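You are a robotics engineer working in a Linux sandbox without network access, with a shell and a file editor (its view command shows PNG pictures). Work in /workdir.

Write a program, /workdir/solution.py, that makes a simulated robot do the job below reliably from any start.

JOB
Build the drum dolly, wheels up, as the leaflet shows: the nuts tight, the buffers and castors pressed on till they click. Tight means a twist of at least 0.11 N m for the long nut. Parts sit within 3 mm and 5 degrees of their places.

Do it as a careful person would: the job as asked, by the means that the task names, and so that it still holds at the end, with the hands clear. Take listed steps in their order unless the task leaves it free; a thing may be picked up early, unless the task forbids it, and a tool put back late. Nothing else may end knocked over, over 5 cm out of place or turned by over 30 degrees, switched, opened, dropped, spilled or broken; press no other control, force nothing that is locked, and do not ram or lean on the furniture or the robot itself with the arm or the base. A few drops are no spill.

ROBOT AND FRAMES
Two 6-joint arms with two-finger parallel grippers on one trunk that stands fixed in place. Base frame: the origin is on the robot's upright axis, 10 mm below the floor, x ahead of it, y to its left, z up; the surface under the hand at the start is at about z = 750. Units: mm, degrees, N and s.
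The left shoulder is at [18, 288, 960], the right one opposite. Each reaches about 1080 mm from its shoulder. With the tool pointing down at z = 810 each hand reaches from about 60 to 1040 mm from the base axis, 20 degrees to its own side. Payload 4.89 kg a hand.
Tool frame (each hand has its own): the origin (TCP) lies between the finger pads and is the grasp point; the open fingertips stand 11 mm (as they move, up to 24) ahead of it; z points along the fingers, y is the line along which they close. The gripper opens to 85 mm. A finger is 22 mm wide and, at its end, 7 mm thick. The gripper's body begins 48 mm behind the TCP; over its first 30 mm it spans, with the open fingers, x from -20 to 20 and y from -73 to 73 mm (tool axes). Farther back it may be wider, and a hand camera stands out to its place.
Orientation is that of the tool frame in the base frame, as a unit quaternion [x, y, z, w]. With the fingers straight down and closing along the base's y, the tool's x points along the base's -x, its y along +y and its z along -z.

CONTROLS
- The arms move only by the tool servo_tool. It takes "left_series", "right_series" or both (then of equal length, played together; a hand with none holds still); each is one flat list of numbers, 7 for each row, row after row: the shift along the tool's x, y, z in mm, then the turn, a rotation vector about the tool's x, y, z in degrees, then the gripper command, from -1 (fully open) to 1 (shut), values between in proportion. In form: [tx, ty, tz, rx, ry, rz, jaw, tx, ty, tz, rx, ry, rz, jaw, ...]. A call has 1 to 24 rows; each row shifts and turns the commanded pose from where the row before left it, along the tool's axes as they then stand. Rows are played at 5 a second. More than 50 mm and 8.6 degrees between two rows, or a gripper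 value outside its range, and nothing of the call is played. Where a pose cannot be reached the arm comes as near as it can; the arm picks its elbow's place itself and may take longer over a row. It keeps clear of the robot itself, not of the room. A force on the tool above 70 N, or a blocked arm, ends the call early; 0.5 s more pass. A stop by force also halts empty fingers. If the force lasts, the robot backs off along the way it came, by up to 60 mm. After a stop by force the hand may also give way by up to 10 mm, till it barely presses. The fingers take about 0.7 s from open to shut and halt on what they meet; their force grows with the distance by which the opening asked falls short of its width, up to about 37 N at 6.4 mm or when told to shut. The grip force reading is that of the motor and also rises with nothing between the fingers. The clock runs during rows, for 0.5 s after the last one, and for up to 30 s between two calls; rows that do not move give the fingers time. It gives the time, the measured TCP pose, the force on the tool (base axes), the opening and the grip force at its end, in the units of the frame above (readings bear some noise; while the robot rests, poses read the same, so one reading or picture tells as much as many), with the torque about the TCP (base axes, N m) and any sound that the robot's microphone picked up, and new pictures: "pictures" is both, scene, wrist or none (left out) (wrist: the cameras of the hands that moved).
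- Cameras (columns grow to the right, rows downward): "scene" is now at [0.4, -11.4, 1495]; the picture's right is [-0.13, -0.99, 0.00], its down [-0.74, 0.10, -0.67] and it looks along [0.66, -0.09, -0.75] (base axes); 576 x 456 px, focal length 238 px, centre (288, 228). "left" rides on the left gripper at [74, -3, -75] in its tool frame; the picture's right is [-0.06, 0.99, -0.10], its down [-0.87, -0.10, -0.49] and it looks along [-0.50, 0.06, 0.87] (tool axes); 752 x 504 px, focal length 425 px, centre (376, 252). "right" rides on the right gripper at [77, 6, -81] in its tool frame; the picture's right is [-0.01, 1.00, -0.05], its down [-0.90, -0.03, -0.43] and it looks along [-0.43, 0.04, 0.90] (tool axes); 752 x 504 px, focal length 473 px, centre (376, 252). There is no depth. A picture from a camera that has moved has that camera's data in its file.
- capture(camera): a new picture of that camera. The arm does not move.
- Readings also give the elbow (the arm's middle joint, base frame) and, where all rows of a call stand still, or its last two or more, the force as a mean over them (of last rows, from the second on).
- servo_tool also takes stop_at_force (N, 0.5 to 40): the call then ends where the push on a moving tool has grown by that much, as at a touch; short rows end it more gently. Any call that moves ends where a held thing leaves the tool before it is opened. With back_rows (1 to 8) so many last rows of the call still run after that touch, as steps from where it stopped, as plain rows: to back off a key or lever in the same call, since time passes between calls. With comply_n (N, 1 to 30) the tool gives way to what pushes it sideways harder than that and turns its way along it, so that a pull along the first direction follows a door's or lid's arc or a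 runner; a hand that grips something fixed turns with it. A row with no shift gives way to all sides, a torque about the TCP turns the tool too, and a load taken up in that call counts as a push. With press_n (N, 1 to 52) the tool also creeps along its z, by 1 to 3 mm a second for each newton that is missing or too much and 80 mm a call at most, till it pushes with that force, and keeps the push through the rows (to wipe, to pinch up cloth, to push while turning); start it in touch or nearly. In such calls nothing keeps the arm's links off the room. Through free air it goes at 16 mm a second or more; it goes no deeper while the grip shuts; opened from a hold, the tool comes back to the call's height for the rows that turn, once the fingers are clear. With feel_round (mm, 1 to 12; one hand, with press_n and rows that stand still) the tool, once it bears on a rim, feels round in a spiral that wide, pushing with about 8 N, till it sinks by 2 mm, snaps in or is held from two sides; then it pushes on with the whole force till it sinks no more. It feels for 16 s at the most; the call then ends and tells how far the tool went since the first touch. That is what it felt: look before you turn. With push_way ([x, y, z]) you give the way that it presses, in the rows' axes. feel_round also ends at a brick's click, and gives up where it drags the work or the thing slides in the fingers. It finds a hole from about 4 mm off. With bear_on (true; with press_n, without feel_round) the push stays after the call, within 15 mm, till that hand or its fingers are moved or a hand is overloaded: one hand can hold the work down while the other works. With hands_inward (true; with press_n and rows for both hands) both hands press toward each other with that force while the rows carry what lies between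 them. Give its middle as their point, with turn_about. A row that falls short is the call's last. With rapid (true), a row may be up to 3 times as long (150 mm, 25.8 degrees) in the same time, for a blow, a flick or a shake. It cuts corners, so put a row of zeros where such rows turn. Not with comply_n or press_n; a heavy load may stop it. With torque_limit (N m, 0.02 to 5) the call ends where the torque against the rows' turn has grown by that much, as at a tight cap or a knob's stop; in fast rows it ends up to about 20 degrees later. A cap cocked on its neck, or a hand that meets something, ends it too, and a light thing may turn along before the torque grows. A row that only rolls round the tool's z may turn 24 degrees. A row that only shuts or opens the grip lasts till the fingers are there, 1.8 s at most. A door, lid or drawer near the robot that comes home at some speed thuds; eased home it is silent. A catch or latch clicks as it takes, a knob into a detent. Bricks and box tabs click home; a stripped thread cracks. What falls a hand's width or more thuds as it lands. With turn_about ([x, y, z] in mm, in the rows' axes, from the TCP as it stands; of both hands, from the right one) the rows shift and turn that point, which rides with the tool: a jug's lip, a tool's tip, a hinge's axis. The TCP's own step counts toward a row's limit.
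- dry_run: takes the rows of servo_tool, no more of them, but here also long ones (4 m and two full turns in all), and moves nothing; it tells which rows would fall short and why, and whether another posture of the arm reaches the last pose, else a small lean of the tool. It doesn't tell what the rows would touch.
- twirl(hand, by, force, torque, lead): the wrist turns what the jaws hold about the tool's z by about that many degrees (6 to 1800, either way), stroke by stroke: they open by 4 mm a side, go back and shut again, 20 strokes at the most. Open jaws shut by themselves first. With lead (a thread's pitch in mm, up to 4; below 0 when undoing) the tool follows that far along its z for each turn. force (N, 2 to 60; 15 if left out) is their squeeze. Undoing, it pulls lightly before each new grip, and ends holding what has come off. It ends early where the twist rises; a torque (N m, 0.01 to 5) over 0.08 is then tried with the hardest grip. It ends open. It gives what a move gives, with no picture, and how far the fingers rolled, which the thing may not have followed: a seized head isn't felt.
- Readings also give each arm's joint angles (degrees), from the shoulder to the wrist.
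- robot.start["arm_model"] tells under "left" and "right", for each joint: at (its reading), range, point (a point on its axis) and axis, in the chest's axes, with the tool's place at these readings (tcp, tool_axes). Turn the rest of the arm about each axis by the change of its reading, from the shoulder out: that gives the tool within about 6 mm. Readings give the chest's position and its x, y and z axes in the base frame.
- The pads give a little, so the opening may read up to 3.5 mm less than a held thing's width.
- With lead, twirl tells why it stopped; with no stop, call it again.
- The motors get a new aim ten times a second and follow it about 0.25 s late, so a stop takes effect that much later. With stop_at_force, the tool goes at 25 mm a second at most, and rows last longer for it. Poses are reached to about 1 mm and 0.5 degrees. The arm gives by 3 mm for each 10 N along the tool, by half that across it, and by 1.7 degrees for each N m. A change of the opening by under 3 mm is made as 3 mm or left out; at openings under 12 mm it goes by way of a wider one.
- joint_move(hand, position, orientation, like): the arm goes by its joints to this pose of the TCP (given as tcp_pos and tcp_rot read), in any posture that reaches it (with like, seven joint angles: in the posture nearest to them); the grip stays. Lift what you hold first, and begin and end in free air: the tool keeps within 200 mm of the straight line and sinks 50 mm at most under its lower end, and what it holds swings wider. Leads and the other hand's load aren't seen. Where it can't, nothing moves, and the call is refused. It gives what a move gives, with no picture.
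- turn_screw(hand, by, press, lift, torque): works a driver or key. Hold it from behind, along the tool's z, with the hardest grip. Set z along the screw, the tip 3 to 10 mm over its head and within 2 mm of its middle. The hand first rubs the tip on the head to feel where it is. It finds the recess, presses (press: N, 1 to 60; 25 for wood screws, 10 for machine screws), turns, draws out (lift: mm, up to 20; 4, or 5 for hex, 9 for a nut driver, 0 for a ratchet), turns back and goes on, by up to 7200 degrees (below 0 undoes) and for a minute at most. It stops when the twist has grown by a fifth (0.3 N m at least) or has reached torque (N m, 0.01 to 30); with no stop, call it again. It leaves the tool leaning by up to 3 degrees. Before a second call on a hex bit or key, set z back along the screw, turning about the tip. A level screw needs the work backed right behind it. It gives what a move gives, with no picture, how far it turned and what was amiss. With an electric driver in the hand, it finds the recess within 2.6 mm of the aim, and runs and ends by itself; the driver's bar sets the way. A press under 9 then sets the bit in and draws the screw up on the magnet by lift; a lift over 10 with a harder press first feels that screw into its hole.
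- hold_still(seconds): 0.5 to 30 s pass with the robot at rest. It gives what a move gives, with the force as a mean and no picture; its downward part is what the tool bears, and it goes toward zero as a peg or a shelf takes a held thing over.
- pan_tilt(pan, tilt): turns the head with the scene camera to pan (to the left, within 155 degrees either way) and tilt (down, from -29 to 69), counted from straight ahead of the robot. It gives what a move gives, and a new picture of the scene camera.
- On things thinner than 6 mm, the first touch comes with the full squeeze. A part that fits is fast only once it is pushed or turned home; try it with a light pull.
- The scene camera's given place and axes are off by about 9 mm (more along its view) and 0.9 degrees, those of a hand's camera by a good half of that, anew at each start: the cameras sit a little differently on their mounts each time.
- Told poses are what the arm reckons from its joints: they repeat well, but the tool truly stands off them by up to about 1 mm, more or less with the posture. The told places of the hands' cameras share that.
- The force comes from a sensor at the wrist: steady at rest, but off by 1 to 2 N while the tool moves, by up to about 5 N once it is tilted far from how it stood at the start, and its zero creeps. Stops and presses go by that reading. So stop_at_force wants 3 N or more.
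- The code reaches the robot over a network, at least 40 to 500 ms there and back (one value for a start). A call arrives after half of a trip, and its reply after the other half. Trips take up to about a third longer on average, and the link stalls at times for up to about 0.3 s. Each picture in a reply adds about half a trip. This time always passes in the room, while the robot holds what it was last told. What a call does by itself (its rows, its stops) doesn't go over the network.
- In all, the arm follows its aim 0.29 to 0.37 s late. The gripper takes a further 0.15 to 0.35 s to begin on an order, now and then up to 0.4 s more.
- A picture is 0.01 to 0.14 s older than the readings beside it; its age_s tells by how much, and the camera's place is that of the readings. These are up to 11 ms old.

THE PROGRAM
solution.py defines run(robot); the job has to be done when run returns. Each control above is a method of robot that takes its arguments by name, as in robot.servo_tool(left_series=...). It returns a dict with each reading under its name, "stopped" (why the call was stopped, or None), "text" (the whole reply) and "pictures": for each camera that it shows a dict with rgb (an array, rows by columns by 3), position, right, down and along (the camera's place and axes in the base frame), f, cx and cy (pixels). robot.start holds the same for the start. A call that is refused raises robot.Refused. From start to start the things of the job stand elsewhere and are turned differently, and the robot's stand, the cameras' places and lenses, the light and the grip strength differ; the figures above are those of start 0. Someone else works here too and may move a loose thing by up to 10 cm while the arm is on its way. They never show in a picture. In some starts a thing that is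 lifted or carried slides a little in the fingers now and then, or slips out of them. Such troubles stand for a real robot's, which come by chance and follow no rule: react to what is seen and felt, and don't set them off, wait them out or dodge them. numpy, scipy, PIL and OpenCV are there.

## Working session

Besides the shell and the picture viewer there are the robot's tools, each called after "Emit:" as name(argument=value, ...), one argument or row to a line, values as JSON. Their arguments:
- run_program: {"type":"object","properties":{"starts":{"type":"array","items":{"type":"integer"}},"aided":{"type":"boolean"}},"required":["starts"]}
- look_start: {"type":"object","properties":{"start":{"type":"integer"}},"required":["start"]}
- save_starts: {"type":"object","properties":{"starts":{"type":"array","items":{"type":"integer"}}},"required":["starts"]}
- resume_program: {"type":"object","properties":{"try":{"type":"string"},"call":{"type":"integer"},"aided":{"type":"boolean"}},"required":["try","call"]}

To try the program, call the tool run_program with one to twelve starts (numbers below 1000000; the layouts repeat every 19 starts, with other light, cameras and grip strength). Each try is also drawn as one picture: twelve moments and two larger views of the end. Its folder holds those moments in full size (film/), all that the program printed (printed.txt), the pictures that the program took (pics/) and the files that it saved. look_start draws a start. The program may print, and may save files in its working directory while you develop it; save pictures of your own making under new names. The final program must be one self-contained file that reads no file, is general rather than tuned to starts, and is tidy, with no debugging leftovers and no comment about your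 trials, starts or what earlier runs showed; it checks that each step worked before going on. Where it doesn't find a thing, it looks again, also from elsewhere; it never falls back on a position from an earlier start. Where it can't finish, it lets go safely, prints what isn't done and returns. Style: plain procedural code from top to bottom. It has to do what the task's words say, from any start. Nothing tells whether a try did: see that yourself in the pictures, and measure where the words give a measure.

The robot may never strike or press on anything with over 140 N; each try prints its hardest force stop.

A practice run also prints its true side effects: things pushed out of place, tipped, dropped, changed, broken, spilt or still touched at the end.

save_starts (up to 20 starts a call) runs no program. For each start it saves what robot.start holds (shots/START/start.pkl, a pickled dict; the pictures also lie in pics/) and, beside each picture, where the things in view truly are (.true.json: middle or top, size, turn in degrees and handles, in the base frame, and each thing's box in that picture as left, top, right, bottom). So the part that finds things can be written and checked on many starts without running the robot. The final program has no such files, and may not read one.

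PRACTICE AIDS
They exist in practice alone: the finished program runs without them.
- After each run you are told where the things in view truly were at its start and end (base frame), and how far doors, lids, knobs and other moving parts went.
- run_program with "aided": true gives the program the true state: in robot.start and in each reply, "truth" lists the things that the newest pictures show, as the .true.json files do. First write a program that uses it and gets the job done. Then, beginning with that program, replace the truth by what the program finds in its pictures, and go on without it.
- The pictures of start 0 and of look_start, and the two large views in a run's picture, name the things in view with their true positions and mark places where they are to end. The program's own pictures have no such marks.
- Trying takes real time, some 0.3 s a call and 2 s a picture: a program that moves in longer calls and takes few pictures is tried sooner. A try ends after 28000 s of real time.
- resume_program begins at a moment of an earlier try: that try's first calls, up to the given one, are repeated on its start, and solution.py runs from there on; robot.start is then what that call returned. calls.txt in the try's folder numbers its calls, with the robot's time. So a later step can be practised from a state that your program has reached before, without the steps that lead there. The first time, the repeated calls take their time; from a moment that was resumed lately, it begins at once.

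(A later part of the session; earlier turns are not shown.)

```bash
cd /workdir && cat src/j_parts.py src/k_grasp.py
```

```text
# ---------------------------------------------------------------- finding the parts

ORDER = ("leg", "washer", "nut", "buffer", "castor")

# The share of a part's edges that must be seen for it to count as found.
FOUND = {"leg": 0.58, "buffer": 0.5, "washer": 0.55, "castor": 0.38, "nut": 0.42, "pan": 0.3}

# Kinds that the same cue points to.
SORTS = (("leg",), ("buffer",), ("castor", "nut", "washer"))


def missing(kind):
    return 4 - sum(part.kind == kind for part in world.parts)


def seated(kind):
    return {part.seat: part for part in world.parts if part.kind == kind and part.seat is not None}


def seat_pose(kind, seat):
    """Where the part sits on the pan once it is home."""
    if kind == "castor":
        leg = seated("leg")[seat]
        return frame(from_shape(leg, [SOCKET_AT, 0, SOCKET_TOP]), turn(Z, heading(leg.pose[:, 0])))
    radius, degrees = (122.2, 90 * seat) if kind == "buffer" else (72, 90 * seat + 45)
    height = PAN_TOP + {"washer": LEG_TOP, "nut": LEG_TOP + WASHER_TOP + NUT_HALF}.get(kind, 0)
    return world.pan.pose @ frame(on_pan(radius, degrees, height) * world.scale, turn(Z, degrees))


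def set_pan(pose):
    """The pan is now at this pose, and with it all that is on it."""
    for part in world.parts:
        if part.seat is not None:
            part.pose = pose @ inverse(world.pan.pose) @ part.pose
    world.pan.pose = pose


def refit(thing, views, rise=0.5, start=2.0, slack=1.0):
    """Updates a resting thing's pose from the views; False if they don't show it there."""
    tilt = 5 if thing.kind == "castor" or not thing.flat else 0
    trial = new_part(thing.kind, thing.pose, thing.scale)
    score = fit(trial, views, (5 * slack, 5 * slack, rise), (tilt, tilt, min(8, 300 / thing.shape.radius) * slack),
                start=start, others=obstacles(thing))
    if score < 0.7 * FOUND[thing.kind]:
        return False
    if thing is world.pan:
        set_pan(trial.pose)
    thing.pose = trial.pose
    return True


def supports(kind, spot):
    """(height of a top near the spot, the orientations that a part of this kind may have on it)."""
    turns = resting_turns(kind, min(15, 400 / SHAPES[kind].radius))
    tops = [(world.table, turns)]
    for thing in [world.pan] + world.woodwork:
        if gap_to(np.array([[*spot[:2], world.table + 4]]), np.zeros(1), [thing]) < 12:
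            top = world.table + thing.scale * (PAN_TOP if thing is world.pan else thing.shape.corners[:, 2].max())
            tops.append((top, turns))
            if (kind, thing.kind) == ("castor", "block"):
                tops.append((top - STEM * world.scale, [turn(Z, yaw) for yaw in range(0, 360, 10)]))
    return tops


def identify(kind, spot, views, askew):
    """The part of this kind that best explains the views near the spot, lying flat or, with `askew`, anyhow."""
    others, radius = obstacles(), SHAPES[kind].radius
    guesses = [guess for height, turns in supports(kind, spot) for guess in
               search([resting(kind, axes, np.r_[spot[:2], height]) for axes in turns], views, 12 + radius / 2)[:4]]
    tilt = 4 if kind == "castor" else 0
    flat = best_fit(guesses, views, (5, 5, 0.5), (tilt, tilt, 8), others=others)
    if not askew or flat.score > FOUND[kind] + 0.08:
        return flat
    guesses = search([resting(kind, axes, np.r_[spot[:2], world.table]) for axes in all_turns(kind)],
                     views[:4], 8 + radius / 2, np.arange(0, 64, 2.0), cell=2)[:16]
    leaning = best_fit([best_fit(guesses, views, 5, 10, start=3, others=others)], views, 5, 10, others=others)
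    leaning.flat = False
    leaning.score -= 0.1 if kind in ("nut", "washer") else 0.03
    return max(flat, leaning, key=lambda part: part.score)


def try_spot(kinds, spot, views, askew=False, leniency=1.0):
    """Adds the part at the spot to the known ones, if it is one of these kinds."""
    views = best_views(views, spot, 5, [world.leaflet])
    for kind in filter(missing, kinds if len(views) > 1 else ()):
        part = identify(kind, spot, views, askew)
        if (part.score > FOUND[kind] * leniency and gap_to(middle(part)[None], np.zeros(1), obstacles()) > -1
                and all(length(middle(part) - middle(other)) > 12 for other in world.parts if other.kind == kind)):
            world.parts.append(part)
            return True
    return False


def likely_spots(kind, views):
    """Spots, the likeliest first, where the views show something like this kind that no known thing explains."""
    for view in views:
        explain(view)
    images, heights = [cue(view, kind) for view in views], (15, 45)
    charts = np.array([cv2.GaussianBlur(from_above(views, images, height, [world.leaflet]), (0, 0), 4)
                       for height in heights])
    ahead = (MAP - world.bench.pose[:2, 3]) @ world.bench.pose[:2, 0] - world.bench.shape.middle[0]
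    on_a_top = abs(ahead) < np.ptp(world.bench.shape.corners[:, 0]) / 2
    chart, spots = charts.max(0) * on_a_top * np.interp(inside_bench(MAP), [-110, -40, 10, 25], [0, 0.4, 0.4, 1]), []
    while chart.max() > 0.03 and len(spots) < 16:
        spots.append(np.r_[peak(chart), world.table + heights[charts.argmax(0).flat[chart.argmax()]]])
        chart[np.linalg.norm(MAP - spots[-1][:2], axis=2) < 28] = 0
    return spots


def find_flat_parts(views):
    for view in views:
        explain(view)
    for strip in world.woodwork:
        for rib in strip.shape.solids[1:]:
            try_spot(["washer"], from_shape(strip, rib.middle), views)
    for kinds in SORTS:
        barren, known = [], -1
        while any(map(missing, kinds)) and len(world.parts) > known:
            known = len(world.parts)
            for spot in likely_spots(kinds[0], views):
                fresh = all(length((spot - other)[:2]) > 12 for other in barren)
                if fresh and gap_to(spot[None], np.zeros(1), world.parts[known:]) > 40:
                    if not try_spot(kinds, spot, views):
                        barren.append(spot)


def hunt(kinds, views, leniency):
    """Takes closer looks at the spots that are still unexplained, for dim parts and those that lean on something."""
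    visited = []
    while any(map(missing, kinds)) and len(visited) < 6:
        spots = [spot for spot in likely_spots(kinds[0], views)
                 if all(length((spot - other)[:2]) > 25 for other in visited)]
        if not spots:
            return
        visited.append(spots[0])
        close = []
        for _ in range(3):
            close.append(look(spots[0], 210, unlike=close))
            explain(close[-1])
        views += close
        try_spot(kinds, spots[0], views, askew=True, leniency=leniency)


def fill_gaps(views):
    """Adds views till every part of the bench has been seen from several sides."""
    low, high = world.bench.shape.corners.min(0) + 55, world.bench.shape.corners.max(0) - 55
    probes = from_shape(world.bench, list(product(np.linspace(low[0], high[0], 5), np.linspace(low[1], high[1], 8), [15])))
    probes = [probe for probe in probes if gap_to(probe[None], np.zeros(1), [world.leaflet]) > 15]
    for _ in range(10):
        seen = [[view for view in best_views(views, probe, 3, [world.leaflet]) if length(view.pose[:3, 3] - probe) < 430]
                for probe in probes]
        worst = min(range(len(probes)), key=lambda k: len(seen[k]))
        if len(seen[worst]) == 3:
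            return
        views.append(look(probes[worst], 270, unlike=seen[worst]))


def learn_bench():
    """Calibrates the cameras, and measures the bench, the leaflet and the kit's scale."""
    views = survey_views()
    spots = np.vstack([calibrate(hand, [view for view in views if view.hand == hand]) for hand in HANDS])
    world.cameras = {view.hand: inverse(tool(view.hand)) @ view.pose for view in views[-2:]}
    world.table = find_bench_height(spots)
    world.leaflet = find_leaflet(views, spots)
    world.pan = find_pan(views, np.arange(0.88, 1.16, 0.015))
    if world.pan.score < FOUND["pan"]:
        raise Trouble("the pan was not found")
    world.scale = world.pan.scale
    world.bench, world.wall = find_bench(views)
    return views


def take_stock(views, kind, leniency=1.0):
    """Finds the pan and all loose things anew; `kind` is the one being mounted."""
    pan = find_pan(views, [world.scale])
    if pan.score < 0.7 * FOUND["pan"]:
        raise Trouble("the pan was not found")
    quarters = round((heading(world.pan.pose[:, 0]) - heading(pan.pose[:, 0])) / 90)
    set_pan(pan.pose @ frame(axes=turn(Z, 90 * quarters)))
    fill_gaps(views)
    earlier, world.parts, world.woodwork = world.parts, [part for part in world.parts if part.done], []
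    for view in views:
        explain(view)
    world.woodwork = find_woodwork(views)
    for seat in set(range(4)) - set(seated(kind)):
        adopt(kind, seat, views)
    find_flat_parts(views)
    for kinds in SORTS:
        hunt(kinds, views, leniency)
    for part, old in product(world.parts, earlier):
        if part.kind == old.kind and length(middle(part) - middle(old)) < 15:
            part.failures = old.failures


def adopt(kind, seat, views):
    """Looks whether a part already stands on this seat."""
    place = shifted(seat_pose(kind, seat), PROUD[kind] * Z)
    guesses = [new_part(kind, place @ frame(axes=turn(Z, yaw))) for yaw in range(0, {"castor": 360, "nut": 60}.get(kind, 1), 15)]
    part = best_fit(guesses, best_views(views, middle(guesses[0]), 5), 3, (3, 3, 10), start=3, others=obstacles())
    if part.score > FOUND[kind] and length(part.pose[:3, 3] - place[:3, 3]) < 3 + PROUD[kind]:
        part.seat = seat
        world.parts.append(part)


def bore_evidence(nut, end, views):
    """Above zero if the views show a bore in that end of the nut, below zero if they show none."""
    bore = Record(shape=Record(**{**vars(nut.shape), "edges": ring(4.2, end * NUT_HALF * Z, end * Z)}),
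                  pose=nut.pose, scale=nut.scale)
    return sum((agreement(bore, [view], obstacles(nut)) - 0.35) * len(visible_edges(bore, view, obstacles(nut))[0])
               * max(0, end * unit(to_shape(nut, view.pose[:3, 3]))[2] - 0.3) for view in views)


def inspect(part):
    """Measures a loose part from close by; of a nut, it also finds the open end."""
    spot = middle(part)
    views = [look(spot)]
    if part.kind == "nut" and abs(part.pose[2, 2]) < 0.9:
        nearer = np.sign(part.pose[:3, 2] @ (world.arms[views[0].hand].points[0] - spot))
        sides = [end * nearer * part.pose[:3, 2] + Z for end in (1, -1)]
    else:
        sides = [Z]
    for side in sides:
        views.append(look(spot, side=side, unlike=views))
        if not refit(part, views, rise=0.5 if part.flat else 3, start=3):
            raise Trouble(f"a {part.kind} is no longer where it was")
        if part.kind == "nut":
            reversal = bore_evidence(part, 1, views) - bore_evidence(part, -1, views)
            if reversal > 0:
                part.pose = part.pose @ frame(axes=turn(X, 180))
            if abs(reversal) > 1:
                break
    return views


# ---------------------------------------------------------------- choosing a grasp

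def spokes(step, half_turn=180):
    return [turn(Z, degrees) @ X for degrees in range(0, half_turn, step)]


# Where the jaws can pinch each kind: (point, direction of closing, width, best depth from the fingertips, cost).
PINCHES = {
    "leg": [([x, 0, 9], Y, 26, 6, abs(x - 11) / 8) for x in (11, -4, 26, -20, 42, -34, 54)]
           + [([x, 0, 8], Z, 16, 7, 5 + abs(x - 11) / 8) for x in (11, -10)],
    "washer": [([0, 0, 1.5], way, 26, 4.5, 0) for way in spokes(15)],
    "nut": [([0, 0, 2], way, 17 if k % 2 else 19.5, 8, 0 if k % 2 else 1) for k, way in enumerate(spokes(30))]
           + [([0, 0, 0], Z, 28, 6, 4)],
    "buffer": [([0, 0, 13], way, 43.2, 8, 0) for way in spokes(15)],
    "castor": [(WHEEL, turn(Y, degrees) @ X, 40, 10, abs(degrees) / 8) for degrees in range(-45, 76, 15)]
              + [(WHEEL, Y, 23.1, 10, 0), ([6, 0, 21], Y, 23.1, 8, 2), ([2, 0, 14], Y, 25, 8, 4)]
              + [([0, 0, 4.5], way, 28, 8, 8) for way in spokes(30)]
              + [([0, 0, -13], way, 10, 6, 16) for way in spokes(30)],
}

# The farthest that the fingers may lean from straight down.
MAX_LEAN = 62


def clear_of(pose, by):
    """The pose drawn back, as nearly upward as the jaws allow."""
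    return shifted(pose, by * unit(Z - pose[2, 1] * pose[:3, 1]))


def finger_room(pose, width, part, things):
    """(cost of the closeness to other things, opening) for the best opening round the part; None if none is clear."""
    height = hand_height(pose, width)
    if height < 0:
        return None
    options = []
    for margin, cost in ((7, 0), (4.5, 1), (2.5, 4)):
        wide = width + 2 * margin
        gap = hand_gap(pose, wide, things)
        if gap > 0.2 and hand_height(pose, wide) > 0 and hand_gap(pose, wide, [part]) > margin - 2.4:
            gap = min(gap, hand_gap(pose, width, things), *(hand_gap(clear_of(pose, by), wide, things) for by in (10, 25)))
            if gap > 0.2:
                options.append((cost + 0.4 * max(0, 6 - gap) ** 2 + 3 * max(0, 1.5 - height), wide))
            if gap > 5:
                break
    return min(options, default=None)


def grasp_ideas(part, upward, skews):
    """Ways to hold the part so that one of its directions `upward` can then be turned up, the handiest first.

    A skewed grasp closes not quite square on the part, which will do for laying it down elsewhere.
    """
    ideas, downs = [], -upward @ part.pose[:3, :3].T
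    for point, way, width, depth, cost in PINCHES[part.kind]:
        closing = part.pose[:3, :3] @ way
        if abs(closing[2]) > 0.9:
            continue
        down = unit(closing[2] * closing - Z)
        for lean, skew in product((0, 15, -15, 23, -23, 30, -30, 38, -38, 45, -45, 52, -52, 60, -60), skews):
            axes = np.c_[np.cross(closing, down), closing, down] @ turn(Y, lean) @ turn(X, skew)
            leans = np.array([angle(axes[:, 2], -Z), angle(axes[:, 2], downs[np.argmax(downs @ axes[:, 2])])])
            if leans.max() < MAX_LEAN:
                ideas += [Record(point=np.array(point), axes=axes * [flip, flip, 1], width=width * part.scale, depth=depth,
                                 cost=cost + np.sum((leans / 22) ** 2) + abs(skew) / 2) for flip in (1, -1)]
    return sorted(ideas, key=lambda idea: idea.cost)


def work_out(idea, part):
    """(cost, tool pose, opening) with the pads as well placed on the part as there is room for; None if no room."""
    best, things = None, obstacles(part)
    pads = sorted((abs(depth - idea.depth) * 0.6 + aside ** 2 / 20, depth, aside)
                  for depth in {idea.depth, 7, 5.5, 4, 2.8, 1.5} for aside in (0, 4, -4, 8, -8)
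                  if 0.3 * idea.depth < depth <= idea.depth)
    for cost, depth, aside in pads:
        if best and best[0] <= cost:
            break
        pose = frame(from_shape(part, idea.point) + idea.axes @ [aside, 0, depth - fingertip(idea.width)], idea.axes)
        room = finger_room(pose, idea.width, part, things)
        if room and (not best or cost + room[0] < best[0]):
            best = (cost + room[0], pose, room[1])
    return best


def wrist_cost(hand, axes):
    """Grows as the camera's side of the hand is turned away from the front."""
    return (heading(np.cross(axes[:3, 1], Z)) / 90) ** 2


def plan_transfer(part, goals, skews=(0,)):
    """The best hand and grasp to take the part to one of the goals (pose, cost, rise); None if there is none."""
    best, things = Record(cost=np.inf), obstacles(part)
    hands = by_nearness(middle(part))
    for idea in grasp_ideas(part, np.unique([goal.pose[2, :3].round(3) for goal in goals], axis=0), skews):
        if idea.cost > best.cost - 1:
            break
        nominal = frame(from_shape(part, idea.point) - 16 * idea.axes[:, 2], idea.axes)
        able = [hand for hand in hands if reaches(hand, nominal)]
        grasp = able and work_out(idea, part)
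        for hand in able if grasp else ():
            cost, pose, wide = grasp
            cost += idea.cost + wrist_cost(hand, pose) + 4 * hands.index(hand) + 3 * part.failures * world.dice.random()
            if cost >= best.cost or not (reaches(hand, pose) and reaches(hand, clear_of(pose, 45))):
                continue
            ends = [(goal.pose @ inverse(part.pose) @ pose, goal) for goal in goals]
            ends = sorted(((cost + goal.cost[hand] + wrist_cost(hand, end), end, goal) for end, goal in ends
                           if angle(end[:3, 2], -Z) < MAX_LEAN), key=lambda option: option[0])
            for total, end, goal in ends:
                if total >= best.cost - 0.5:
                    break
                room = reaches(hand, end) and finger_room(end, idea.width, new_part(part.kind, goal.pose), things)
                if room and total + room[0] / 4 < best.cost and reaches(hand, shifted(end, goal.rise * Z)):
                    best = Record(cost=total + room[0] / 4, hand=hand, grip=inverse(pose) @ part.pose, goal=goal,
                                  point=idea.point, width=idea.width, openings=(wide, room[1]))
    return best if best.cost < np.inf else None


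# How far above home a part stands before it is fastened, and how far above that it first meets its stud, pin or socket.
PROUD = {"leg": 0, "washer": 0, "nut": 7.3, "buffer": 1.2, "castor": 1.3}
ENTRY = {"leg": STUD_TOP - PAN_TOP, "washer": STUD_TOP - PAN_TOP - LEG_TOP, "nut": 5.5,
         "buffer": RIM_PIN_TOP - PAN_TOP - 1.2, "castor": STEM - 1.3}


def seat_goals(part):
    """The free seats, with each way that the part may be turned there; those far from a hand are served first."""
    kind, goals = part.kind, []
    for seat, yaw in product(set(range(4)) - set(seated(kind)), [0] if kind == "leg" else range(-180, 180, 30)):
        pose = seat_pose(kind, seat) @ frame((PROUD[kind] + 8 * (kind == "washer")) * Z, turn(Z, yaw))
        swivel = 4 + abs(yaw) / 30 if kind == "castor" and yaw else 0
        goals.append(Record(pose=pose, seat=seat, yaw=yaw, rise=ENTRY[kind] * world.scale + 22,
                            cost={hand: swivel + max(0, 950 - length(pose[:3, 3] - world.arms[hand].points[0])) / 200
                                  for hand in HANDS}))
    return goals


def free_spots(part, hands):
    """Clear spots on the bench, the best first, that these hands reach easily."""
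    taken = np.uint8(inside_bench(MAP) < 15)
    for thing in obstacles(part):
        corners = (from_shape(thing, thing.shape.corners)[:, :2] - MAP[0, 0])[:, ::-1] / 2
        cv2.fillConvexPoly(taken, cv2.convexHull(corners.astype(np.int32)), 1)
        if thing.kind in ("leaflet", "wall"):
            cv2.polylines(taken, [cv2.convexHull(corners.astype(np.int32))], True, 1, 60)
    room = 2 * cv2.distanceTransform(1 - taken, cv2.DIST_L2, 5) - part.shape.radius * part.scale
    stretch = np.max([np.linalg.norm(MAP - world.arms[hand].points[0, :2], axis=2) for hand in hands], 0)
    chart = np.minimum(room, 35) - 0.25 * np.maximum(stretch - 770, 0) - 0.02 * np.linalg.norm(MAP - middle(part)[:2], axis=2)
    chart[room < 4], spots = -np.inf, []
    while len(spots) < 3 and chart.max() > -np.inf:
        spots.append(np.r_[peak(chart), world.table])
        chart[np.linalg.norm(MAP - spots[-1][:2], axis=2) < 70] = -np.inf
    return spots


def bench_goals(part, hands):
    """Places on the bench from which the part will be easier to mount: upright, else with its top toward the robot."""
    goals = []
    for (order, spot), (rank, (roll, pitch, _)) in product(enumerate(free_spots(part, hands)), enumerate(RESTING[part.kind])):
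        for yaw in range(0, 360, 30):
            axes = turn(Z, yaw) @ turn(Y, pitch) @ turn(X, roll)
            for spin in range(0, 360 if roll == 90 else 1, {"nut": 60, "buffer": 30}.get(part.kind, 360)):
                cost = 2 * order + 8 * rank + 4 * (1 + axes[0, 2]) + 2 * (part.kind == "leg") * abs(axes[1, 0])
                goals.append(Record(pose=resting(part.kind, axes @ turn(Z, spin), spot + Z).pose, seat=None, rise=35,
                                    cost=dict.fromkeys(HANDS, cost)))
    return goals


def plan_move(part):
    """A plan that takes the part to a seat or, where none does, lays it down handier."""
    seats = seat_goals(part)
    nearest = min((goal.pose[:3, 3] for goal in seats), key=lambda seat: length(seat - middle(part)))
    hands = [min(HANDS, key=lambda hand: length(spot - world.arms[hand].points[0])) for spot in (middle(part), nearest)]
    plan = plan_transfer(part, seats)
    if not plan or plan.cost > 24 + 10 * part.moves:
        detour = plan_transfer(part, bench_goals(part, hands), (0, 7, -7, 14, -14))
        if not plan or detour and detour.cost + 14 < plan.cost:
            plan, part.moves = detour, part.moves + 1
    if not plan or part.moves > 5:
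        raise Trouble(f"there is no good way to take hold of a {part.kind}")
    return plan
```

```bash
cd /workdir && cat src/l_handle.py src/m_run.py dev/trace.py mk.sh dev/x_skip.py dev/st.py
```

```text
# ---------------------------------------------------------------- handling

def settle(hand, pose):
    """Moves to the pose, and corrects what the arm is left off sideways."""
    move(hand, pose, step=15)
    for _ in range(2):
        if length(tool(hand)[:2, 3] - pose[:2, 3]) > 0.5:
            move(hand, pose)


def feel_to(hand, pose, force=7):
    """Moves slowly toward the pose till something is touched; returns how far from it the tool ends."""
    follow_path(hand, [pose], step=5, rest=1, stop_at_force=force)
    return length(tool(hand)[:3, 3] - pose[:3, 3])


def push_down(hand, force, seconds, **options):
    here = tool(hand)
    return play({hand: [here] * round(5 * seconds)}, press_n=force, push_way=(-here[2, :3]).tolist(), **options)


def grip(hand, pose, width):
    """Feels its way in to the pose and shuts the jaws on something of that width."""
    if feel_to(hand, pose) > 3:
        raise Trouble("the fingers met something on the way in")
    set_jaws(hand, 0)
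    if abs(opening(hand) - width) > 4:
        raise Trouble(f"the jaws shut to {opening(hand):.0f} mm instead of {width:.0f} mm")


def let_go(hand, width):
    set_jaws(hand, width)
    world.loads[hand] = None
    move(hand, clear_of(tool(hand), 12), clear_of(tool(hand), 42), step=15, rest=0)


def held_pose(hand):
    return tool(hand) @ world.loads[hand].grip


def pick(part, plan):
    hand = plan.hand
    world.jaws[hand] = plan.openings[0]
    travel(hand, clear_of(part.pose @ inverse(plan.grip), 40))
    before = middle(part)
    if not refit(part, [snap(hand)], rise=0, start=1.5) and part.kind != "nut" or length(middle(part) - before) > 4:
        raise Trouble(f"a {part.kind} is no longer where it was")
    pose = part.pose @ inverse(plan.grip)
    move(hand, clear_of(pose, 28), step=15, rest=0)
    grip(hand, pose, plan.width)
    held = inverse(tool(hand)) @ part.pose
    world.loads[hand] = Record(part=part, grip=shifted(held, -apply(held, plan.point * part.scale)[1] * Y),
                               width=opening(hand), origin=part.pose)
    if feel_to(hand, shifted(tool(hand), 12 * Z), force=9) > 3:
        world.loads[hand] = None
        raise Trouble(f"a {part.kind} is caught on something")
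    move(hand, shifted(tool(hand), 28 * Z), step=20, rest=0)


def measure_load(hand, view):
    """Finds how the part now lies in the jaws; it may have slid."""
    load = world.loads[hand]
    part, axes = load.part, tool(hand)[:3, :3]
    if opening(hand) < load.width / 2:
        raise Trouble(f"a {part.kind} slipped out of the jaws")
    part.pose = held_pose(hand)
    seen = new_part(part.kind, part.pose)
    seen.score = fit(seen, [view], (1, 1, 0), (0, 0, 1), start=1.2, axes=part.pose[:3, :3] @ load.origin[:3, :3].T)
    if seen.score < 0.85 * FOUND[part.kind] or length(middle(seen) - middle(part)) > 1.4:
        pivot = apply(tool(hand), 16 * Z)
        seen = best_fit([new_part(part.kind, frame(pivot + axes @ [aside, 0, ahead], turn(axes[:, 1], swing))
                                  @ frame(-pivot) @ part.pose)
                         for aside, ahead, swing in product((-5, 0, 5), (0, 6), (-10, 0, 10))],
                        [view], (2, 0.5, 3), (1, 2, 1), start=3, axes=axes)
    if seen.score < 0.7 * FOUND[part.kind]:
        raise Trouble(f"a {part.kind} cannot be made out in the jaws")
    part.pose, load.grip = seen.pose, inverse(tool(hand)) @ seen.pose


def set_down(hand, place, width):
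    """Puts the held part on the bench at this place."""
    part = world.loads[hand].part
    travel(hand, shifted(place, 35 * Z) @ inverse(world.loads[hand].grip))
    feel_to(hand, shifted(tool(hand), -40 * Z), force=4)
    part.pose, part.flat = held_pose(hand), False
    let_go(hand, width)


def let_down(hand, place):
    """Lowers the held part with a light push, feeling round where it catches; True if it then bears at the place."""
    kind = world.loads[hand].part.kind
    left, catches, options = held_pose(hand)[2, 3] - place[2, 3], 0, {}
    while left > -3 and catches < 3:
        push_down(hand, 5 if kind == "washer" else 7, np.clip(1 + left / 8, 1.2, 4.8), **options)
        before, left, options = left, held_pose(hand)[2, 3] - place[2, 3], {}
        if kind == "washer" and left < 8:
            return True
        if before - left < 0.8:
            if abs(left) < 2.3:
                return True
            catches, options = catches + 1, {"feel_round": 3}
    return False


def thread_on(part, plan):
    """Takes the held part to its seat, and lets it down over the stud or pin, or into the socket."""
    hand, goal, kind = plan.hand, plan.goal, part.kind
    load, entry = world.loads[hand], ENTRY[kind] * world.scale
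    travel(hand, shifted(goal.pose, goal.rise * Z) @ inverse(load.grip))
    for attempt in range(3):
        view = snap(hand)
        measure_load(hand, view)
        bearers = [world.pan] + [seated("leg")[goal.seat]] if kind == "castor" else [world.pan]
        if not all(refit(bearer, [view], rise=0, slack=0.1) for bearer in bearers):
            raise Trouble("the pan is no longer where it was")
        place = seat_pose(kind, goal.seat) @ frame(PROUD[kind] * Z, turn(Z, goal.yaw))
        if kind not in ("leg", "castor"):
            place[:3, :3] = aligning(part.pose[:3, 2], Z) @ part.pose[:3, :3]
        above = shifted(place, (entry + 2.5) * Z) @ inverse(load.grip)
        if hand_gap(above, load.width, obstacles(part)) < 2 or not reaches(hand, above):
            raise Trouble(f"a {kind} has turned too far in the jaws")
        settle(hand, above)
        if let_down(hand, place):
            part.pose, part.seat, part.flat = place, goal.seat, True
            let_go(hand, plan.openings[1])
            return
        move(hand, above, shifted(above, 20 * Z), step=8)
    raise Trouble(f"a {kind} does not go on")


def check_seat(part, proud):
    """Looks at the pan and at the part on it; returns how far the part stands above home."""
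    spot = (2 * middle(part) + middle(world.pan)) / 3
    views = [look(spot, 210)]
    views.append(look(spot, 210, unlike=views))
    if not refit(world.pan, views, rise=0, start=5):
        raise Trouble("the pan is no longer where it was")
    home = seat_pose(part.kind, part.seat)
    turns = range(0, 60, 15) if part.kind == "nut" else [0]
    seen = best_fit([new_part(part.kind, frame(home[:3, 3] + proud * Z, part.pose[:3, :3] @ turn(Z, yaw))) for yaw in turns],
                    views, 3, (1, 1, 10), others=obstacles(part))
    off = seen.pose[:3, 3] - home[:3, 3]
    if seen.score < 0.75 * FOUND[part.kind] or length(off[:2]) > 2.8 or abs(off[2] - proud) > 2.5:
        raise Trouble(f"a {part.kind} does not sit where it should")
    part.pose = frame(home[:3, 3] + [*off[:2], proud], turn(Z, heading(seen.pose[:, 0])))


def from_the_top(part, point, yaws, width, swing=0):
    """A hand and its pose, fingers down, their tips at the point; it must be able to swing round the part's axis."""
    centre = part.pose[:3, 3]
    for hand, yaw in product(by_nearness(point), sorted(map(wrap, yaws), key=lambda yaw: abs(yaw + swing / 2))):
        pose = frame(point + fingertip(0) * Z, pointing(yaw))
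        poses = [frame(centre, turn(Z, by)) @ frame(-centre) @ pose for by in np.linspace(0, swing, 2 + int(abs(swing) / 10))]
        if all(hand_gap(p, width, obstacles(part)) > 1 and reaches(hand, p) for p in poses + [shifted(pose, 45 * Z)]):
            world.jaws[hand] = width
            travel(hand, shifted(pose, 40 * Z))
            return hand, pose
    raise Trouble(f"no hand can get at a {part.kind} from above")


def aim_again(hand, part, pose):
    """The pose, corrected by where this hand's own camera sees the part."""
    before = middle(part)
    if refit(part, [snap(hand)], rise=0) and length(middle(part) - before) < 4:
        return shifted(pose, (middle(part) - before) * [1, 1, 0])
    raise Trouble(f"a {part.kind} is no longer where it was")


def tighten(nut):
    hand, pose = from_the_top(nut, middle(nut) - 7 * Z, heading(nut.pose[:, 0]) + np.arange(0, 360, 60), 32)
    grip(hand, aim_again(hand, nut, pose), 18 * nut.scale)
    for _ in range(5):
        reply = call("twirl", hand=hand, by=1800, lead=1.25 * nut.scale, torque=0.2)
        if reply["stopped"]:
            break
    let_go(hand, 32)
    if "twist" not in str(reply["stopped"]):
        raise Trouble(f"a nut did not come tight: {reply['stopped']}")


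def swivel(castor):
    """Turns a castor in its socket till the wheel trails outward, as the leaflet shows."""
    for _ in range(4):
        swing = wrap(heading(seat_pose("castor", castor.seat)[:, 0]) - heading(castor.pose[:, 0]))
        if abs(swing) < 2.2:
            return
        swing, centre = np.clip(swing, -120, 120), castor.pose[:3, 3]
        hand, pose = from_the_top(castor, from_shape(castor, WHEEL) - 8 * Z,
                                  heading(castor.pose[:, 0]) + np.array([0, 180]), 38, swing)
        grip(hand, aim_again(hand, castor, pose), 23.1 * castor.scale)
        swings = [frame(centre, turn(Z, by)) @ frame(-centre) for by in np.linspace(0, swing, 2 + int(abs(swing) / 6))]
        move(hand, *[by @ tool(hand) for by in swings[1:]])
        castor.pose = swings[-1] @ castor.pose
        let_go(hand, 38)
        check_seat(castor, PROUD["castor"])
    raise Trouble("a castor does not turn in its socket")


def press_home(part):
    """Presses on the part's top with the shut fingers, harder and harder, till it clicks."""
    top = from_shape(part, WHEEL + 20 * Z if part.kind == "castor" else BUFFER_TOP * Z)
    hand, pose = from_the_top(part, top, heading(part.pose[:, 0]) + np.arange(0, 360, 90), 0)
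    move(hand, shifted(aim_again(hand, part, pose), 6 * Z), step=15, rest=0)
    for force in (12, 24, 36, 50, 52):
        if world.clicks == part.clicks:
            push_down(hand, force, 1)
    move(hand, shifted(tool(hand), 40 * Z), step=15, rest=0)
    if world.clicks == part.clicks:
        raise Trouble(f"a {part.kind} did not click")


def fasten(part):
    check_seat(part, PROUD[part.kind])
    if part.kind == "nut":
        tighten(part)
    if part.kind == "castor":
        swivel(part)
    if part.kind in ("buffer", "castor"):
        press_home(part)
    if PROUD[part.kind]:
        check_seat(part, 0)
    part.done = True


# ---------------------------------------------------------------- the job

def next_part(kind):
    """One that waits on its seat, else the one that gave least trouble, lies on top and is nearest."""
    parts = [part for part in world.parts if part.kind == kind and not part.done]
    if not parts:
        raise Trouble(f"a {kind} is missing")
    return min(parts, key=lambda part: (part.seat is None, part.failures, length(middle(part)[:2]) - 30 * middle(part)[2]))


def advance(part):
    """Takes a part to its seat and fastens it or, where that cannot be done in one go, lays it down handier."""
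    part.clicks = world.clicks
    if part.seat is None:
        inspect(part)
        plan = plan_move(part)
        pick(part, plan)
        if plan.goal.seat is None:
            set_down(plan.hand, plan.goal.pose, plan.openings[1])
            return
        thread_on(part, plan)
    fasten(part)


def clear_hands():
    """Lays down whatever a hand still holds, and takes both hands away."""
    for hand in HANDS:
        load = world.loads[hand]
        if load and opening(hand) > 3:
            set_down(hand, load.origin, opening(hand) + 10)
        elif hand_height(tool(hand), 85) < 120:
            let_go(hand, max(world.jaws[hand], opening(hand) + 8))
        world.loads[hand] = None
        park(hand)
        set_jaws(hand, 85)


def undone(kind):
    return 4 - sum(part.kind == kind and part.done for part in world.parts)


def run(robot):
    world.robot, world.reading, world.clicks, world.dice = robot, robot.start, 0, np.random.default_rng(0)
    world.arms = {hand: read_arm(robot.start, hand) for hand in HANDS}
    world.jaws, world.loads = dict.fromkeys(HANDS, 85), dict.fromkeys(HANDS)
    world.mounts, world.parts, world.woodwork = dict.fromkeys(HANDS, np.eye(4)), [], []
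    take_stock(learn_bench(), ORDER[0])
    troubles = 0
    for kind in ORDER:
        while undone(kind) and troubles < 4:
            part = None
            try:
                part = next_part(kind)
                advance(part)
            except Trouble as trouble:
                print(f"Trouble: {trouble}")
                troubles += 1
                if part:
                    part.failures += 1
                clear_hands()
                take_stock(survey_views(), kind)
    clear_hands()
    print({kind: undone(kind) for kind in ORDER})


# ======== TRACE (development only)
import pickle, time, functools, traceback
np.set_printoptions(precision=1, suppress=True, linewidth=200)
class Spy:
    def __init__(s,robot): s.r=robot; s.start=robot.start; s.Refused=robot.Refused; s.n=0; s.truth=robot.start.get('truth',[]); s.t=0
    def __getattr__(s,name):
        def f(**k):
            s.n+=1; r=getattr(s.r,name)(**k); s.t=r.get('t',s.t)
            if r.get('truth'): s.truth=r['truth']
            extra={a:b for a,b in r.items() if not a.startswith(('left_','right_','chest','head','left joints','right joints')) and a not in('text','pictures','truth','t','stops so far') and not a.startswith('stopped in') and b}
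            if 'stopped' in extra: extra['stopped']=extra['stopped'][:110]
            if extra: print('      [%d %s t=%s]'%(s.n,name,r.get('t')),str(extra)[:300])
            return r
        return f
def P(*a): print('#%d t%.0f'%(world.robot.n,world.robot.t),*a)
def tru(part,at=None):
    at=middle(part) if at is None else at
    T=[t for t in world.robot.truth if part.kind in t['name']]
    if not T: return ''
    t=min(T,key=lambda t:length(np.array(t['centre'])-at))
    c=from_shape(part,part.shape.corners); z=np.array([c[:,2].min(),c[:,2].max()])
    return 'TRUE d=%s dz=%s yaw %s tilt %s'%(at-t['centre'],z-t['foot_top_z'],t['yaw'],t['tilt']) if length(at-t['centre'])<25 else 'TRUE ?'
def desc(p): return '%s %s yaw %.1f tilt %.1f'%(p.kind,middle(p),heading(p.pose[:,0]),angle(p.pose[:3,2],Z))
def hs(h): r=world.reading; return '%s F%s w%s'%(tool(h)[:3,3],np.array(r[h+'_force']),r[h+'_width'])
def after(name,f):
    g=globals()[name]
    @functools.wraps(g)
    def w(*a,**k):
        r=g(*a,**k)
        try: f(r,*a,**k)
        except Exception: traceback.print_exc()
        return r
    globals()[name]=w
def before(name,f):
    g=globals()[name]
    @functools.wraps(g)
    def w(*a,**k):
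        f(*a,**k); return g(*a,**k)
    globals()[name]=w
def shot(name,view,things):
    c=project(view,middle(things[0]))[0]; half=130; k=2; x0,y0=int(c[0])-half,int(c[1])-half
    im=cv2.resize(cv2.warpAffine(view.rgb[:,:,::-1].copy(),np.float32([[1,0,-x0],[0,1,-y0]]),(2*half,2*half)),None,fx=k,fy=k,interpolation=cv2.INTER_CUBIC)
    for t in things:
        for u,v in project(view,visible_edges(t,view,obstacles(t))[0])[0]: cv2.circle(im,(int((u-x0+.5)*k),int((v-y0+.5)*k)),1,(0,255,0),-1)
    cv2.imwrite('d%04d_%s.jpg'%(world.robot.n,name),im[::-1,::-1])
LAST=Record(score=0)
def _fit(r,*a,**k): LAST.score=r
after('fit',_fit)
def _view(r,hand): r.n=world.robot.n; LAST.view=r
after('snap',_view)
def dump(tag):
    pickle.dump({k:v for k,v in vars(world).items() if k not in('robot','reading','views')}|{'reading':{k:v for k,v in world.reading.items() if k!='pictures'}},open('w%04d_%s.pkl'%(world.robot.n,tag),'wb'))
after('learn_bench',lambda r:P('bench z %.1f scale %.3f pan %.2f leaflet %.2f'%(world.table,world.scale,world.pan.score,world.leaflet.score),desc(world.pan),np.ptp(world.bench.shape.corners,axis=0)))
def _stock(r,*a,**k):
    P('stock',{k:missing(k) for k in ORDER},[(w.kind,round(w.score,2)) for w in world.woodwork]); dump('stock')
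    print('    ',' | '.join('%s %s %.2f%s'%(p.kind,middle(p).round(),p.score,'' if p.flat else ' ASKEW') for p in world.parts if not p.done))
after('take_stock',_stock)
after('refit',lambda r,t,v,**k:P('   refit',r,'%.2f'%LAST.score,desc(t),tru(t)))
def _ins(r,p,*a,**k): P('inspect',desc(p),tru(p)); shot('ins_'+p.kind,LAST.view,[p]); dump('ins')
after('inspect',_ins)
after('bore_evidence',lambda r,n,e,v:P('   bore',e,'%.1f'%r))
after('plan_move',lambda r,p:P('plan',r.hand,'seat',r.goal.seat,'yaw',getattr(r.goal,'yaw',None),'cost %.1f lean %.0f width %.1f'%(r.cost,angle((p.pose@inverse(r.grip))[:3,2],-Z),r.width),np.array(r.openings),'point in tool',apply(r.grip,r.point*p.scale)))
after('grip',lambda r,h,p,w:P('grip',hs(h),'wanted',p[:3,3],'%.1f'%w))
def _ml0(h,*a): LAST.grip=world.loads[h].grip
before('measure_load',_ml0)
def _ml(r,h,v,*a):
    l=world.loads[h]; P('load w%.1f moved'%opening(h),apply(l.grip,l.part.shape.middle)-apply(LAST.grip,l.part.shape.middle),'origin',l.grip[:3,3]-LAST.grip[:3,3],'turn',LAST.grip[:3,:3]@turn_between(LAST.grip,l.grip),'%.2f'%agreement(l.part,[v]),desc(l.part),tru(l.part)); shot('load_'+l.part.kind,v,[l.part,world.pan])
after('measure_load',_ml)
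after('settle',lambda r,h,p:P('settle',hs(h),'off',tool(h)[:3,3]-p[:3,3],turn_between(p,tool(h))))
after('push_down',lambda r,h,f,s,**k:P('push',f,'%.1fs'%s,k,hs(h)))
def _cs(r,p,*a): P('seated',desc(p),tru(p)); shot('seat_'+p.kind,LAST.view,[p,world.pan])
after('check_seat',_cs)
def _done(r,p): P('=== DONE',p.kind,p.seat,'real %.0f'%(time.time()-T0)); dump('done')
after('fasten',_done)
class Stop(Exception): pass
_init=Trouble.__init__
def _tr(s,msg):
    Exception.__init__(s,msg); P('!!! TROUBLE',msg,'last fit %.2f'%LAST.score,[f.name for f in traceback.extract_stack()[-12:-1] if f.name not in('w','run','<module>','_run_code','_run_module_as_main')]); dump('trouble'); LAST.troubles=getattr(LAST,'troubles',0)+1
    if LAST.troubles>MAXT: raise Stop
Trouble.__init__=_tr
_run=run
def run(robot):
    global T0; T0=time.time(); LAST.troubles=0
    try: _run(Spy(robot))
    except Stop: pass
    print(' '*3000)
    P('END troubles',LAST.troubles,'real %.0f'%(time.time()-T0))
#!/bin/bash
# mk.sh [max troubles] [extra file]  -> solution.py with trace
cd /workdir; (cat src/*.py dev/trace.py; echo "MAXT=${1:-0}"; [ -n "$2" ] && cat $2) > solution.py; python -m pyflakes solution.py 2>/dev/null | head; python -c "import solution"
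_undone=undone
def undone(kind): return 0 if kind in ('nut',) else _undone(kind)
from u import *
import sys,time
exec(src())
def state(f):
    vars(world).update(pickle.load(open(f,'rb')))
if __name__=='__main__':
  for f in sys.argv[1:]:
    state(f); r=world.reading
    print(f, r['text'][:500].replace('\n',' | ')[:330])
    for h in HANDS: print('  ',h,r[h+'_tcp_pos'],tool(h)[:3,2],r[h+'_joint angles'],r[h+'_force'],r[h+'_width'])
```

```bash
cd /workdir && for s in 1 2 4; do echo "== $s"; grep -n -B7 "left the tool" runs/018_start$s/printed.txt | cut -c1-230 | head -12; done; grep -h "refit.* pan " runs/018_*/printed.txt | awk '{print $5}' | sort -n | awk '{a[NR]=$1} END{print a[1],a[2],a[3],a[int(NR/20)],a[int(NR/2)],a[NR],NR}'; for k in leg washer buffer castor; do grep -h "refit.* $k " runs/018_*/printed.txt | awk '{print $5}' | sort -n | awk -v k=$k '{a[NR]=$1} END{print k, a[1],a[2],a[3],a[int(NR/20)],a[int(NR/2)],a[NR],NR}'; done; grep -h "bench z" runs/01[5-8]_*/printed.txt | cut -c1-150; cat dev/loads.py dev/u.py
```

```text
== 1
207-#483 t976 seated castor [550.8  75.3 807.6] yaw 130.6 tilt 0.0 TRUE ?
208-#483 t976 === DONE castor 1 real 1086
209-#487 t982    refit True 0.66 castor [ 539.8 -419.6  751.6] yaw -85.2 tilt 94.5 TRUE d=[ 0.8  0.4 -0.4] dz=[ 2.1 -1.2] yaw -86.0 tilt 94
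210-#487 t982 inspect castor [ 539.8 -419.6  751.6] yaw -85.2 tilt 94.5 TRUE d=[ 0.8  0.4 -0.4] dz=[ 2.1 -1.2] yaw -86.0 tilt 94
211-#487 t982 plan left seat 0 yaw 0 cost 18.9 lean 45 width 39.9 [53.9 53.9] point in tool [ 4. -0. 16.]
212-#490 t990    refit True 0.56 castor [ 541.6 -419.4  751.6] yaw -83.7 tilt 97.0 TRUE d=[ 2.6  0.6 -0.4] dz=[ 1.1 -0.7] yaw -86.0 tilt 94
213-#493 t996 grip [ 516.4 -425.4  763. ] F[-0.1 -1.  -1. ] w40.0 wanted [ 516.4 -424.9  763.4] 39.9
214:      [496 servo_tool t=1000.7] {'stopped': 'stopped in row 4 (left hand): the held thing left the tool; the commanded pose is now the measured one', 'left hand out of reach, approached as far as the arm can': 'row 3 (row 3: t
215:#496 t1001 !!! TROUBLE the left hand was stopped: stopped in row 4 (left hand): the held thing left the tool; the commanded pose is now the measured one last fit 0.56 ['advance', 'thread_on', 'travel', 'go', 'move']
216:Trouble: the left hand was stopped: stopped in row 4 (left hand): the held thing left the tool; the commanded pose is now the measured one
== 2
251-#510 t962 seated castor [544.1 -14.4 812.5] yaw -138.3 tilt 0.0 TRUE d=[ 1.1  0.6 -0.5] dz=[-0.4 -0.6] yaw -139.0 tilt 0
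252-#510 t962 === DONE castor 2 real 1050
253-#514 t968    refit True 0.67 castor [ 859.3 -259.   755. ] yaw -83.8 tilt 94.7 TRUE d=[ 0.3 -0.   0. ] dz=[ 2.  -1.3] yaw -84.0 tilt 94
254-#514 t968 inspect castor [ 859.3 -259.   755. ] yaw -83.8 tilt 94.7 TRUE d=[ 0.3 -0.   0. ] dz=[ 2.  -1.3] yaw -84.0 tilt 94
255-#514 t968 plan right seat 3 yaw 60 cost 23.1 lean 38 width 41.2 [55.2 55.2] point in tool [ 4.   0.  18.8]
256-#516 t972    refit True 0.63 castor [ 860.1 -258.4  755. ] yaw -82.6 tilt 94.7 TRUE d=[1.1 0.6 0. ] dz=[ 2.  -1.3] yaw -84.0 tilt 94
257-#519 t978 grip [ 835.5 -264.8  770.6] F[0.3 0.5 2.9] w41.2 wanted [ 835.1 -264.6  770.9] 41.2
258:      [522 servo_tool t=981.9] {'stopped': 'stopped in row 4 (right hand): the held thing left the tool; the commanded pose is now the measured one'}
259:#522 t982 !!! TROUBLE the right hand was stopped: stopped in row 4 (right hand): the held thing left the tool; the commanded pose is now the measured one last fit 0.63 ['advance', 'thread_on', 'travel', 'go', 'move']
260:Trouble: the right hand was stopped: stopped in row 4 (right hand): the held thing left the tool; the commanded pose is now the measured one
== 4
207-#462 t893 seated castor [763.8  13.2 809.5] yaw 28.6 tilt 0.0 TRUE d=[-0.2 -0.8  0.5] dz=[-0.2  0.2] yaw 29.0 tilt 0
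208-#462 t893 === DONE castor 0 real 858
209-#466 t899    refit True 0.60 castor [ 655.3 -286.1  753.7] yaw 24.8 tilt 94.2 TRUE ?
210-#466 t899 inspect castor [ 655.3 -286.1  753.7] yaw 24.8 tilt 94.2 TRUE ?
211-#466 t899 plan right seat 1 yaw 0 cost 13.5 lean 45 width 39.9 [53.9 53.9] point in tool [-4. -0. 16.]
212-#468 t904    refit True 0.68 castor [ 654.8 -285.6  753.7] yaw 24.7 tilt 95.3 TRUE ?
213-#471 t910 grip [ 667.7 -307.2  765.9] F[-5.4  0.2 -0.2] w40.0 wanted [ 668.  -307.5  766.2] 39.9
214:      [473 servo_tool t=912.9] {'stopped': 'stopped in row 2 (right hand): the held thing left the tool; the commanded pose is now the measured one'}
215:#473 t913 !!! TROUBLE the right hand was stopped: stopped in row 2 (right hand): the held thing left the tool; the commanded pose is now the measured one last fit 0.68 ['advance', 'pick', 'move']
216:Trouble: the right hand was stopped: stopped in row 2 (right hand): the held thing left the tool; the commanded pose is now the measured one
0.18 0.29 0.35 0.50 0.64 0.83 221
leg 0.45 0.46 0.60 0.60 0.79 0.86 71
washer 0.73 0.73 0.74 0.73 0.82 0.90 48
buffer 0.03 0.05 0.72 0.72 0.81 0.90 74
castor 0.46 0.48 0.48 0.48 0.61 0.72 59
#27 t40 bench z 745.2 scale 0.975 pan 0.52 leaflet 0.65 pan [645.   92.8 774.5] yaw 9.8 tilt 0.0 [542. 910.   1.]
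#27 t30 bench z 749.9 scale 0.970 pan 0.52 leaflet 0.71 pan [ 682.6 -110.3  779. ] yaw 1.6 tilt 0.0 [544. 910.   1.]
#27 t40 bench z 745.1 scale 0.976 pan 0.51 leaflet 0.65 pan [645.1  92.8 774.3] yaw 9.8 tilt 0.0 [542. 910.   1.]
#27 t30 bench z 731.3 scale 1.072 pan 0.59 leaflet 0.69 pan [631.4  60.1 763.5] yaw 18.2 tilt 0.0 [544. 910.   1.]
#27 t29 bench z 738.4 scale 0.999 pan 0.54 leaflet 0.64 pan [638.9 -22.  768.4] yaw -2.3 tilt 0.0 [546. 912.   1.]
#27 t27 bench z 741.3 scale 1.030 pan 0.56 leaflet 0.63 pan [642.3  73.  772.2] yaw -4.2 tilt 0.0 [546. 910.   1.]
#27 t33 bench z 740.4 scale 0.975 pan 0.58 leaflet 0.70 pan [652.6 -49.4 769.7] yaw 11.1 tilt 0.0 [544. 910.   1.]
#27 t32 bench z 740.5 scale 0.998 pan 0.54 leaflet 0.65 pan [651.8 -49.4 770.4] yaw -15.1 tilt 0.0 [546. 910.   1.]
#27 t30 bench z 741.4 scale 1.055 pan 0.52 leaflet 0.66 pan [720.4 -35.5 773.1] yaw 9.1 tilt 0.0 [540. 910.   1.]
#27 t28 bench z 749.1 scale 1.014 pan 0.60 leaflet 0.72 pan [ 641.2 -109.2  779.5] yaw 8.6 tilt 0.0 [544. 910.   1.]
import re,sys,numpy as np
for f in sys.argv[1:]:
    plan=grip=''
    for l in open(f+'/printed.txt'):
        if ' plan ' in l: plan=l.strip().split('cost')[1]
        m=re.search(r'load w\S+ moved \[(.*?)\].*turn \[(.*?)\]',l)
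        if m:
            mv=np.array(m[1].split(),float); t=re.search(r'TRUE d=\[(.*?)\].*tilt (\d+)',l)
            if np.linalg.norm(mv)>1.1 or t and (np.linalg.norm(np.array(t[1].split(),float))>1.7 or int(t[2])>1): print(f,re.sub(r' origin \[.*?\]','',l.strip())[:190],'||',plan.replace('point in tool',''))
import numpy as np, cv2, json, glob, pickle, os
from scipy.spatial.transform import Rotation as Rot
np.set_printoptions(precision=2, suppress=True, linewidth=160)
def load(f):
    f=f[:-4] if f.endswith('.png') else f
    d=json.load(open(f+'.json')); d['rgb']=cv2.imread(f+'.png')[:,:,::-1].copy(); d['name']=os.path.basename(f)
    return d
def ray(d,u,v,rot=False):
    if rot: u,v=751-u,503-v
    w=np.array(d['along'])+np.array(d['right'])*(u+.5-d['cx'])/d['f']+np.array(d['down'])*(v+.5-d['cy'])/d['f']
    return np.array(d['position']),w/np.linalg.norm(w)
def tri(rays):
    M=sum(np.eye(3)-np.outer(w,w) for o,w in rays); b=sum((np.eye(3)-np.outer(w,w))@o for o,w in rays)
    return np.linalg.solve(M,b)
CAL1={'left':[-3.23,3.14,-0.22,0.06,0.44,0.46],'right':[3.84,3.87,1.16,0.02,0.24,0.23]}
def loadc(f,cal=CAL1):
    d=load(f); x=np.array(cal['left' if 'left' in d['name'] else 'right'])
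    R=np.array([d['right'],d['down'],d['along']]).T
    d['position']=np.array(d['position'])+R@x[:3]; R=R@Rot.from_rotvec(x[3:],degrees=True).as_matrix()
    d['right'],d['down'],d['along']=R.T; return d
def plane(d,o,ex,ey,xr,yr,k=8,grid=5):
    xs=np.arange(xr[0],xr[1],1/k);ys=np.arange(yr[1],yr[0],-1/k)
    P=np.array(o)+xs[None,:,None]*np.array(ex)+ys[:,None,None]*np.array(ey)-d['position']
    z=P@d['along']; im=cv2.remap(d['rgb'][:,:,::-1].copy(),(P@d['right']/z*d['f']+d['cx']-.5).astype('f4'),(P@d['down']/z*d['f']+d['cy']-.5).astype('f4'),cv2.INTER_CUBIC)
    for x in range(-500,500,grid):
        for y in range(-500,500,grid):
            if xr[0]<=x<xr[1] and yr[0]<y<=yr[1]: cv2.circle(im,(int((x-xr[0])*k),int((yr[1]-y)*k)),1,(0,255,255) if x and y else (0,0,255),-1)
        if x%(2*grid)==0:
            cv2.putText(im,str(x),(int((x-xr[0])*k)-8,12),0,.4,(0,255,0));cv2.putText(im,str(x),(0,int((yr[1]-x)*k)+4),0,.4,(0,255,0))
    return im
def tile(ims,cols,out):
    H=max(i.shape[0] for i in ims);W=max(i.shape[1] for i in ims)
    M=np.zeros(((len(ims)+cols-1)//cols*H,cols*W,3),np.uint8)
    for k,im in enumerate(ims): M[k//cols*H:k//cols*H+im.shape[0],k%cols*W:k%cols*W+im.shape[1]]=im
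    cv2.imwrite(out,M)
def hit(d,u,v,z):
    o,w=ray(d,u,v); return o+w*(z-o[2])/w[2]
def src(*names):
    return ''.join(open(f).read() for f in sorted(glob.glob('/workdir/src/*.py')) if not names or os.path.basename(f)[0] in names)
def draw(G,view,things,others=(),half=None,k=3,at=None):
    if half is None:
        x0=y0=0; im=view.rgb[:,:,::-1]
    else:
        c=G['project'](view,G['middle'](things[0]) if at is None else np.array(at,float))[0]; x0,y0=int(c[0])-half,int(c[1])-half
        im=cv2.warpAffine(view.rgb[:,:,::-1].copy(),np.float32([[1,0,-x0],[0,1,-y0]]),(2*half,2*half))
    im=cv2.resize(im,None,fx=k,fy=k,interpolation=cv2.INTER_CUBIC)
    for t in things:
        p=G['visible_edges'](t,view,[o for o in others if o is not t])[0]
        for u,v in G['project'](view,p)[0]: cv2.circle(im,(int((u-x0+.5)*k),int((v-y0+.5)*k)),1 if k>1.5 else 0,(0,255,0),-1)
    return im
def case(G,i):
    V,truth,st,mounts,sp=pickle.load(open(f'/workdir/data/c{i}.pkl','rb'))
    for v in V:
        v.tensor=G['edge_tensor'](v.rgb)
        for s in v.screens: s.shape=G['FINGER']
    w=G['world']; w.mounts=mounts; w.arms={h:G['read_arm'](st,h) for h in G['HANDS']}; w.reading=st
    return V,truth,sp
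```

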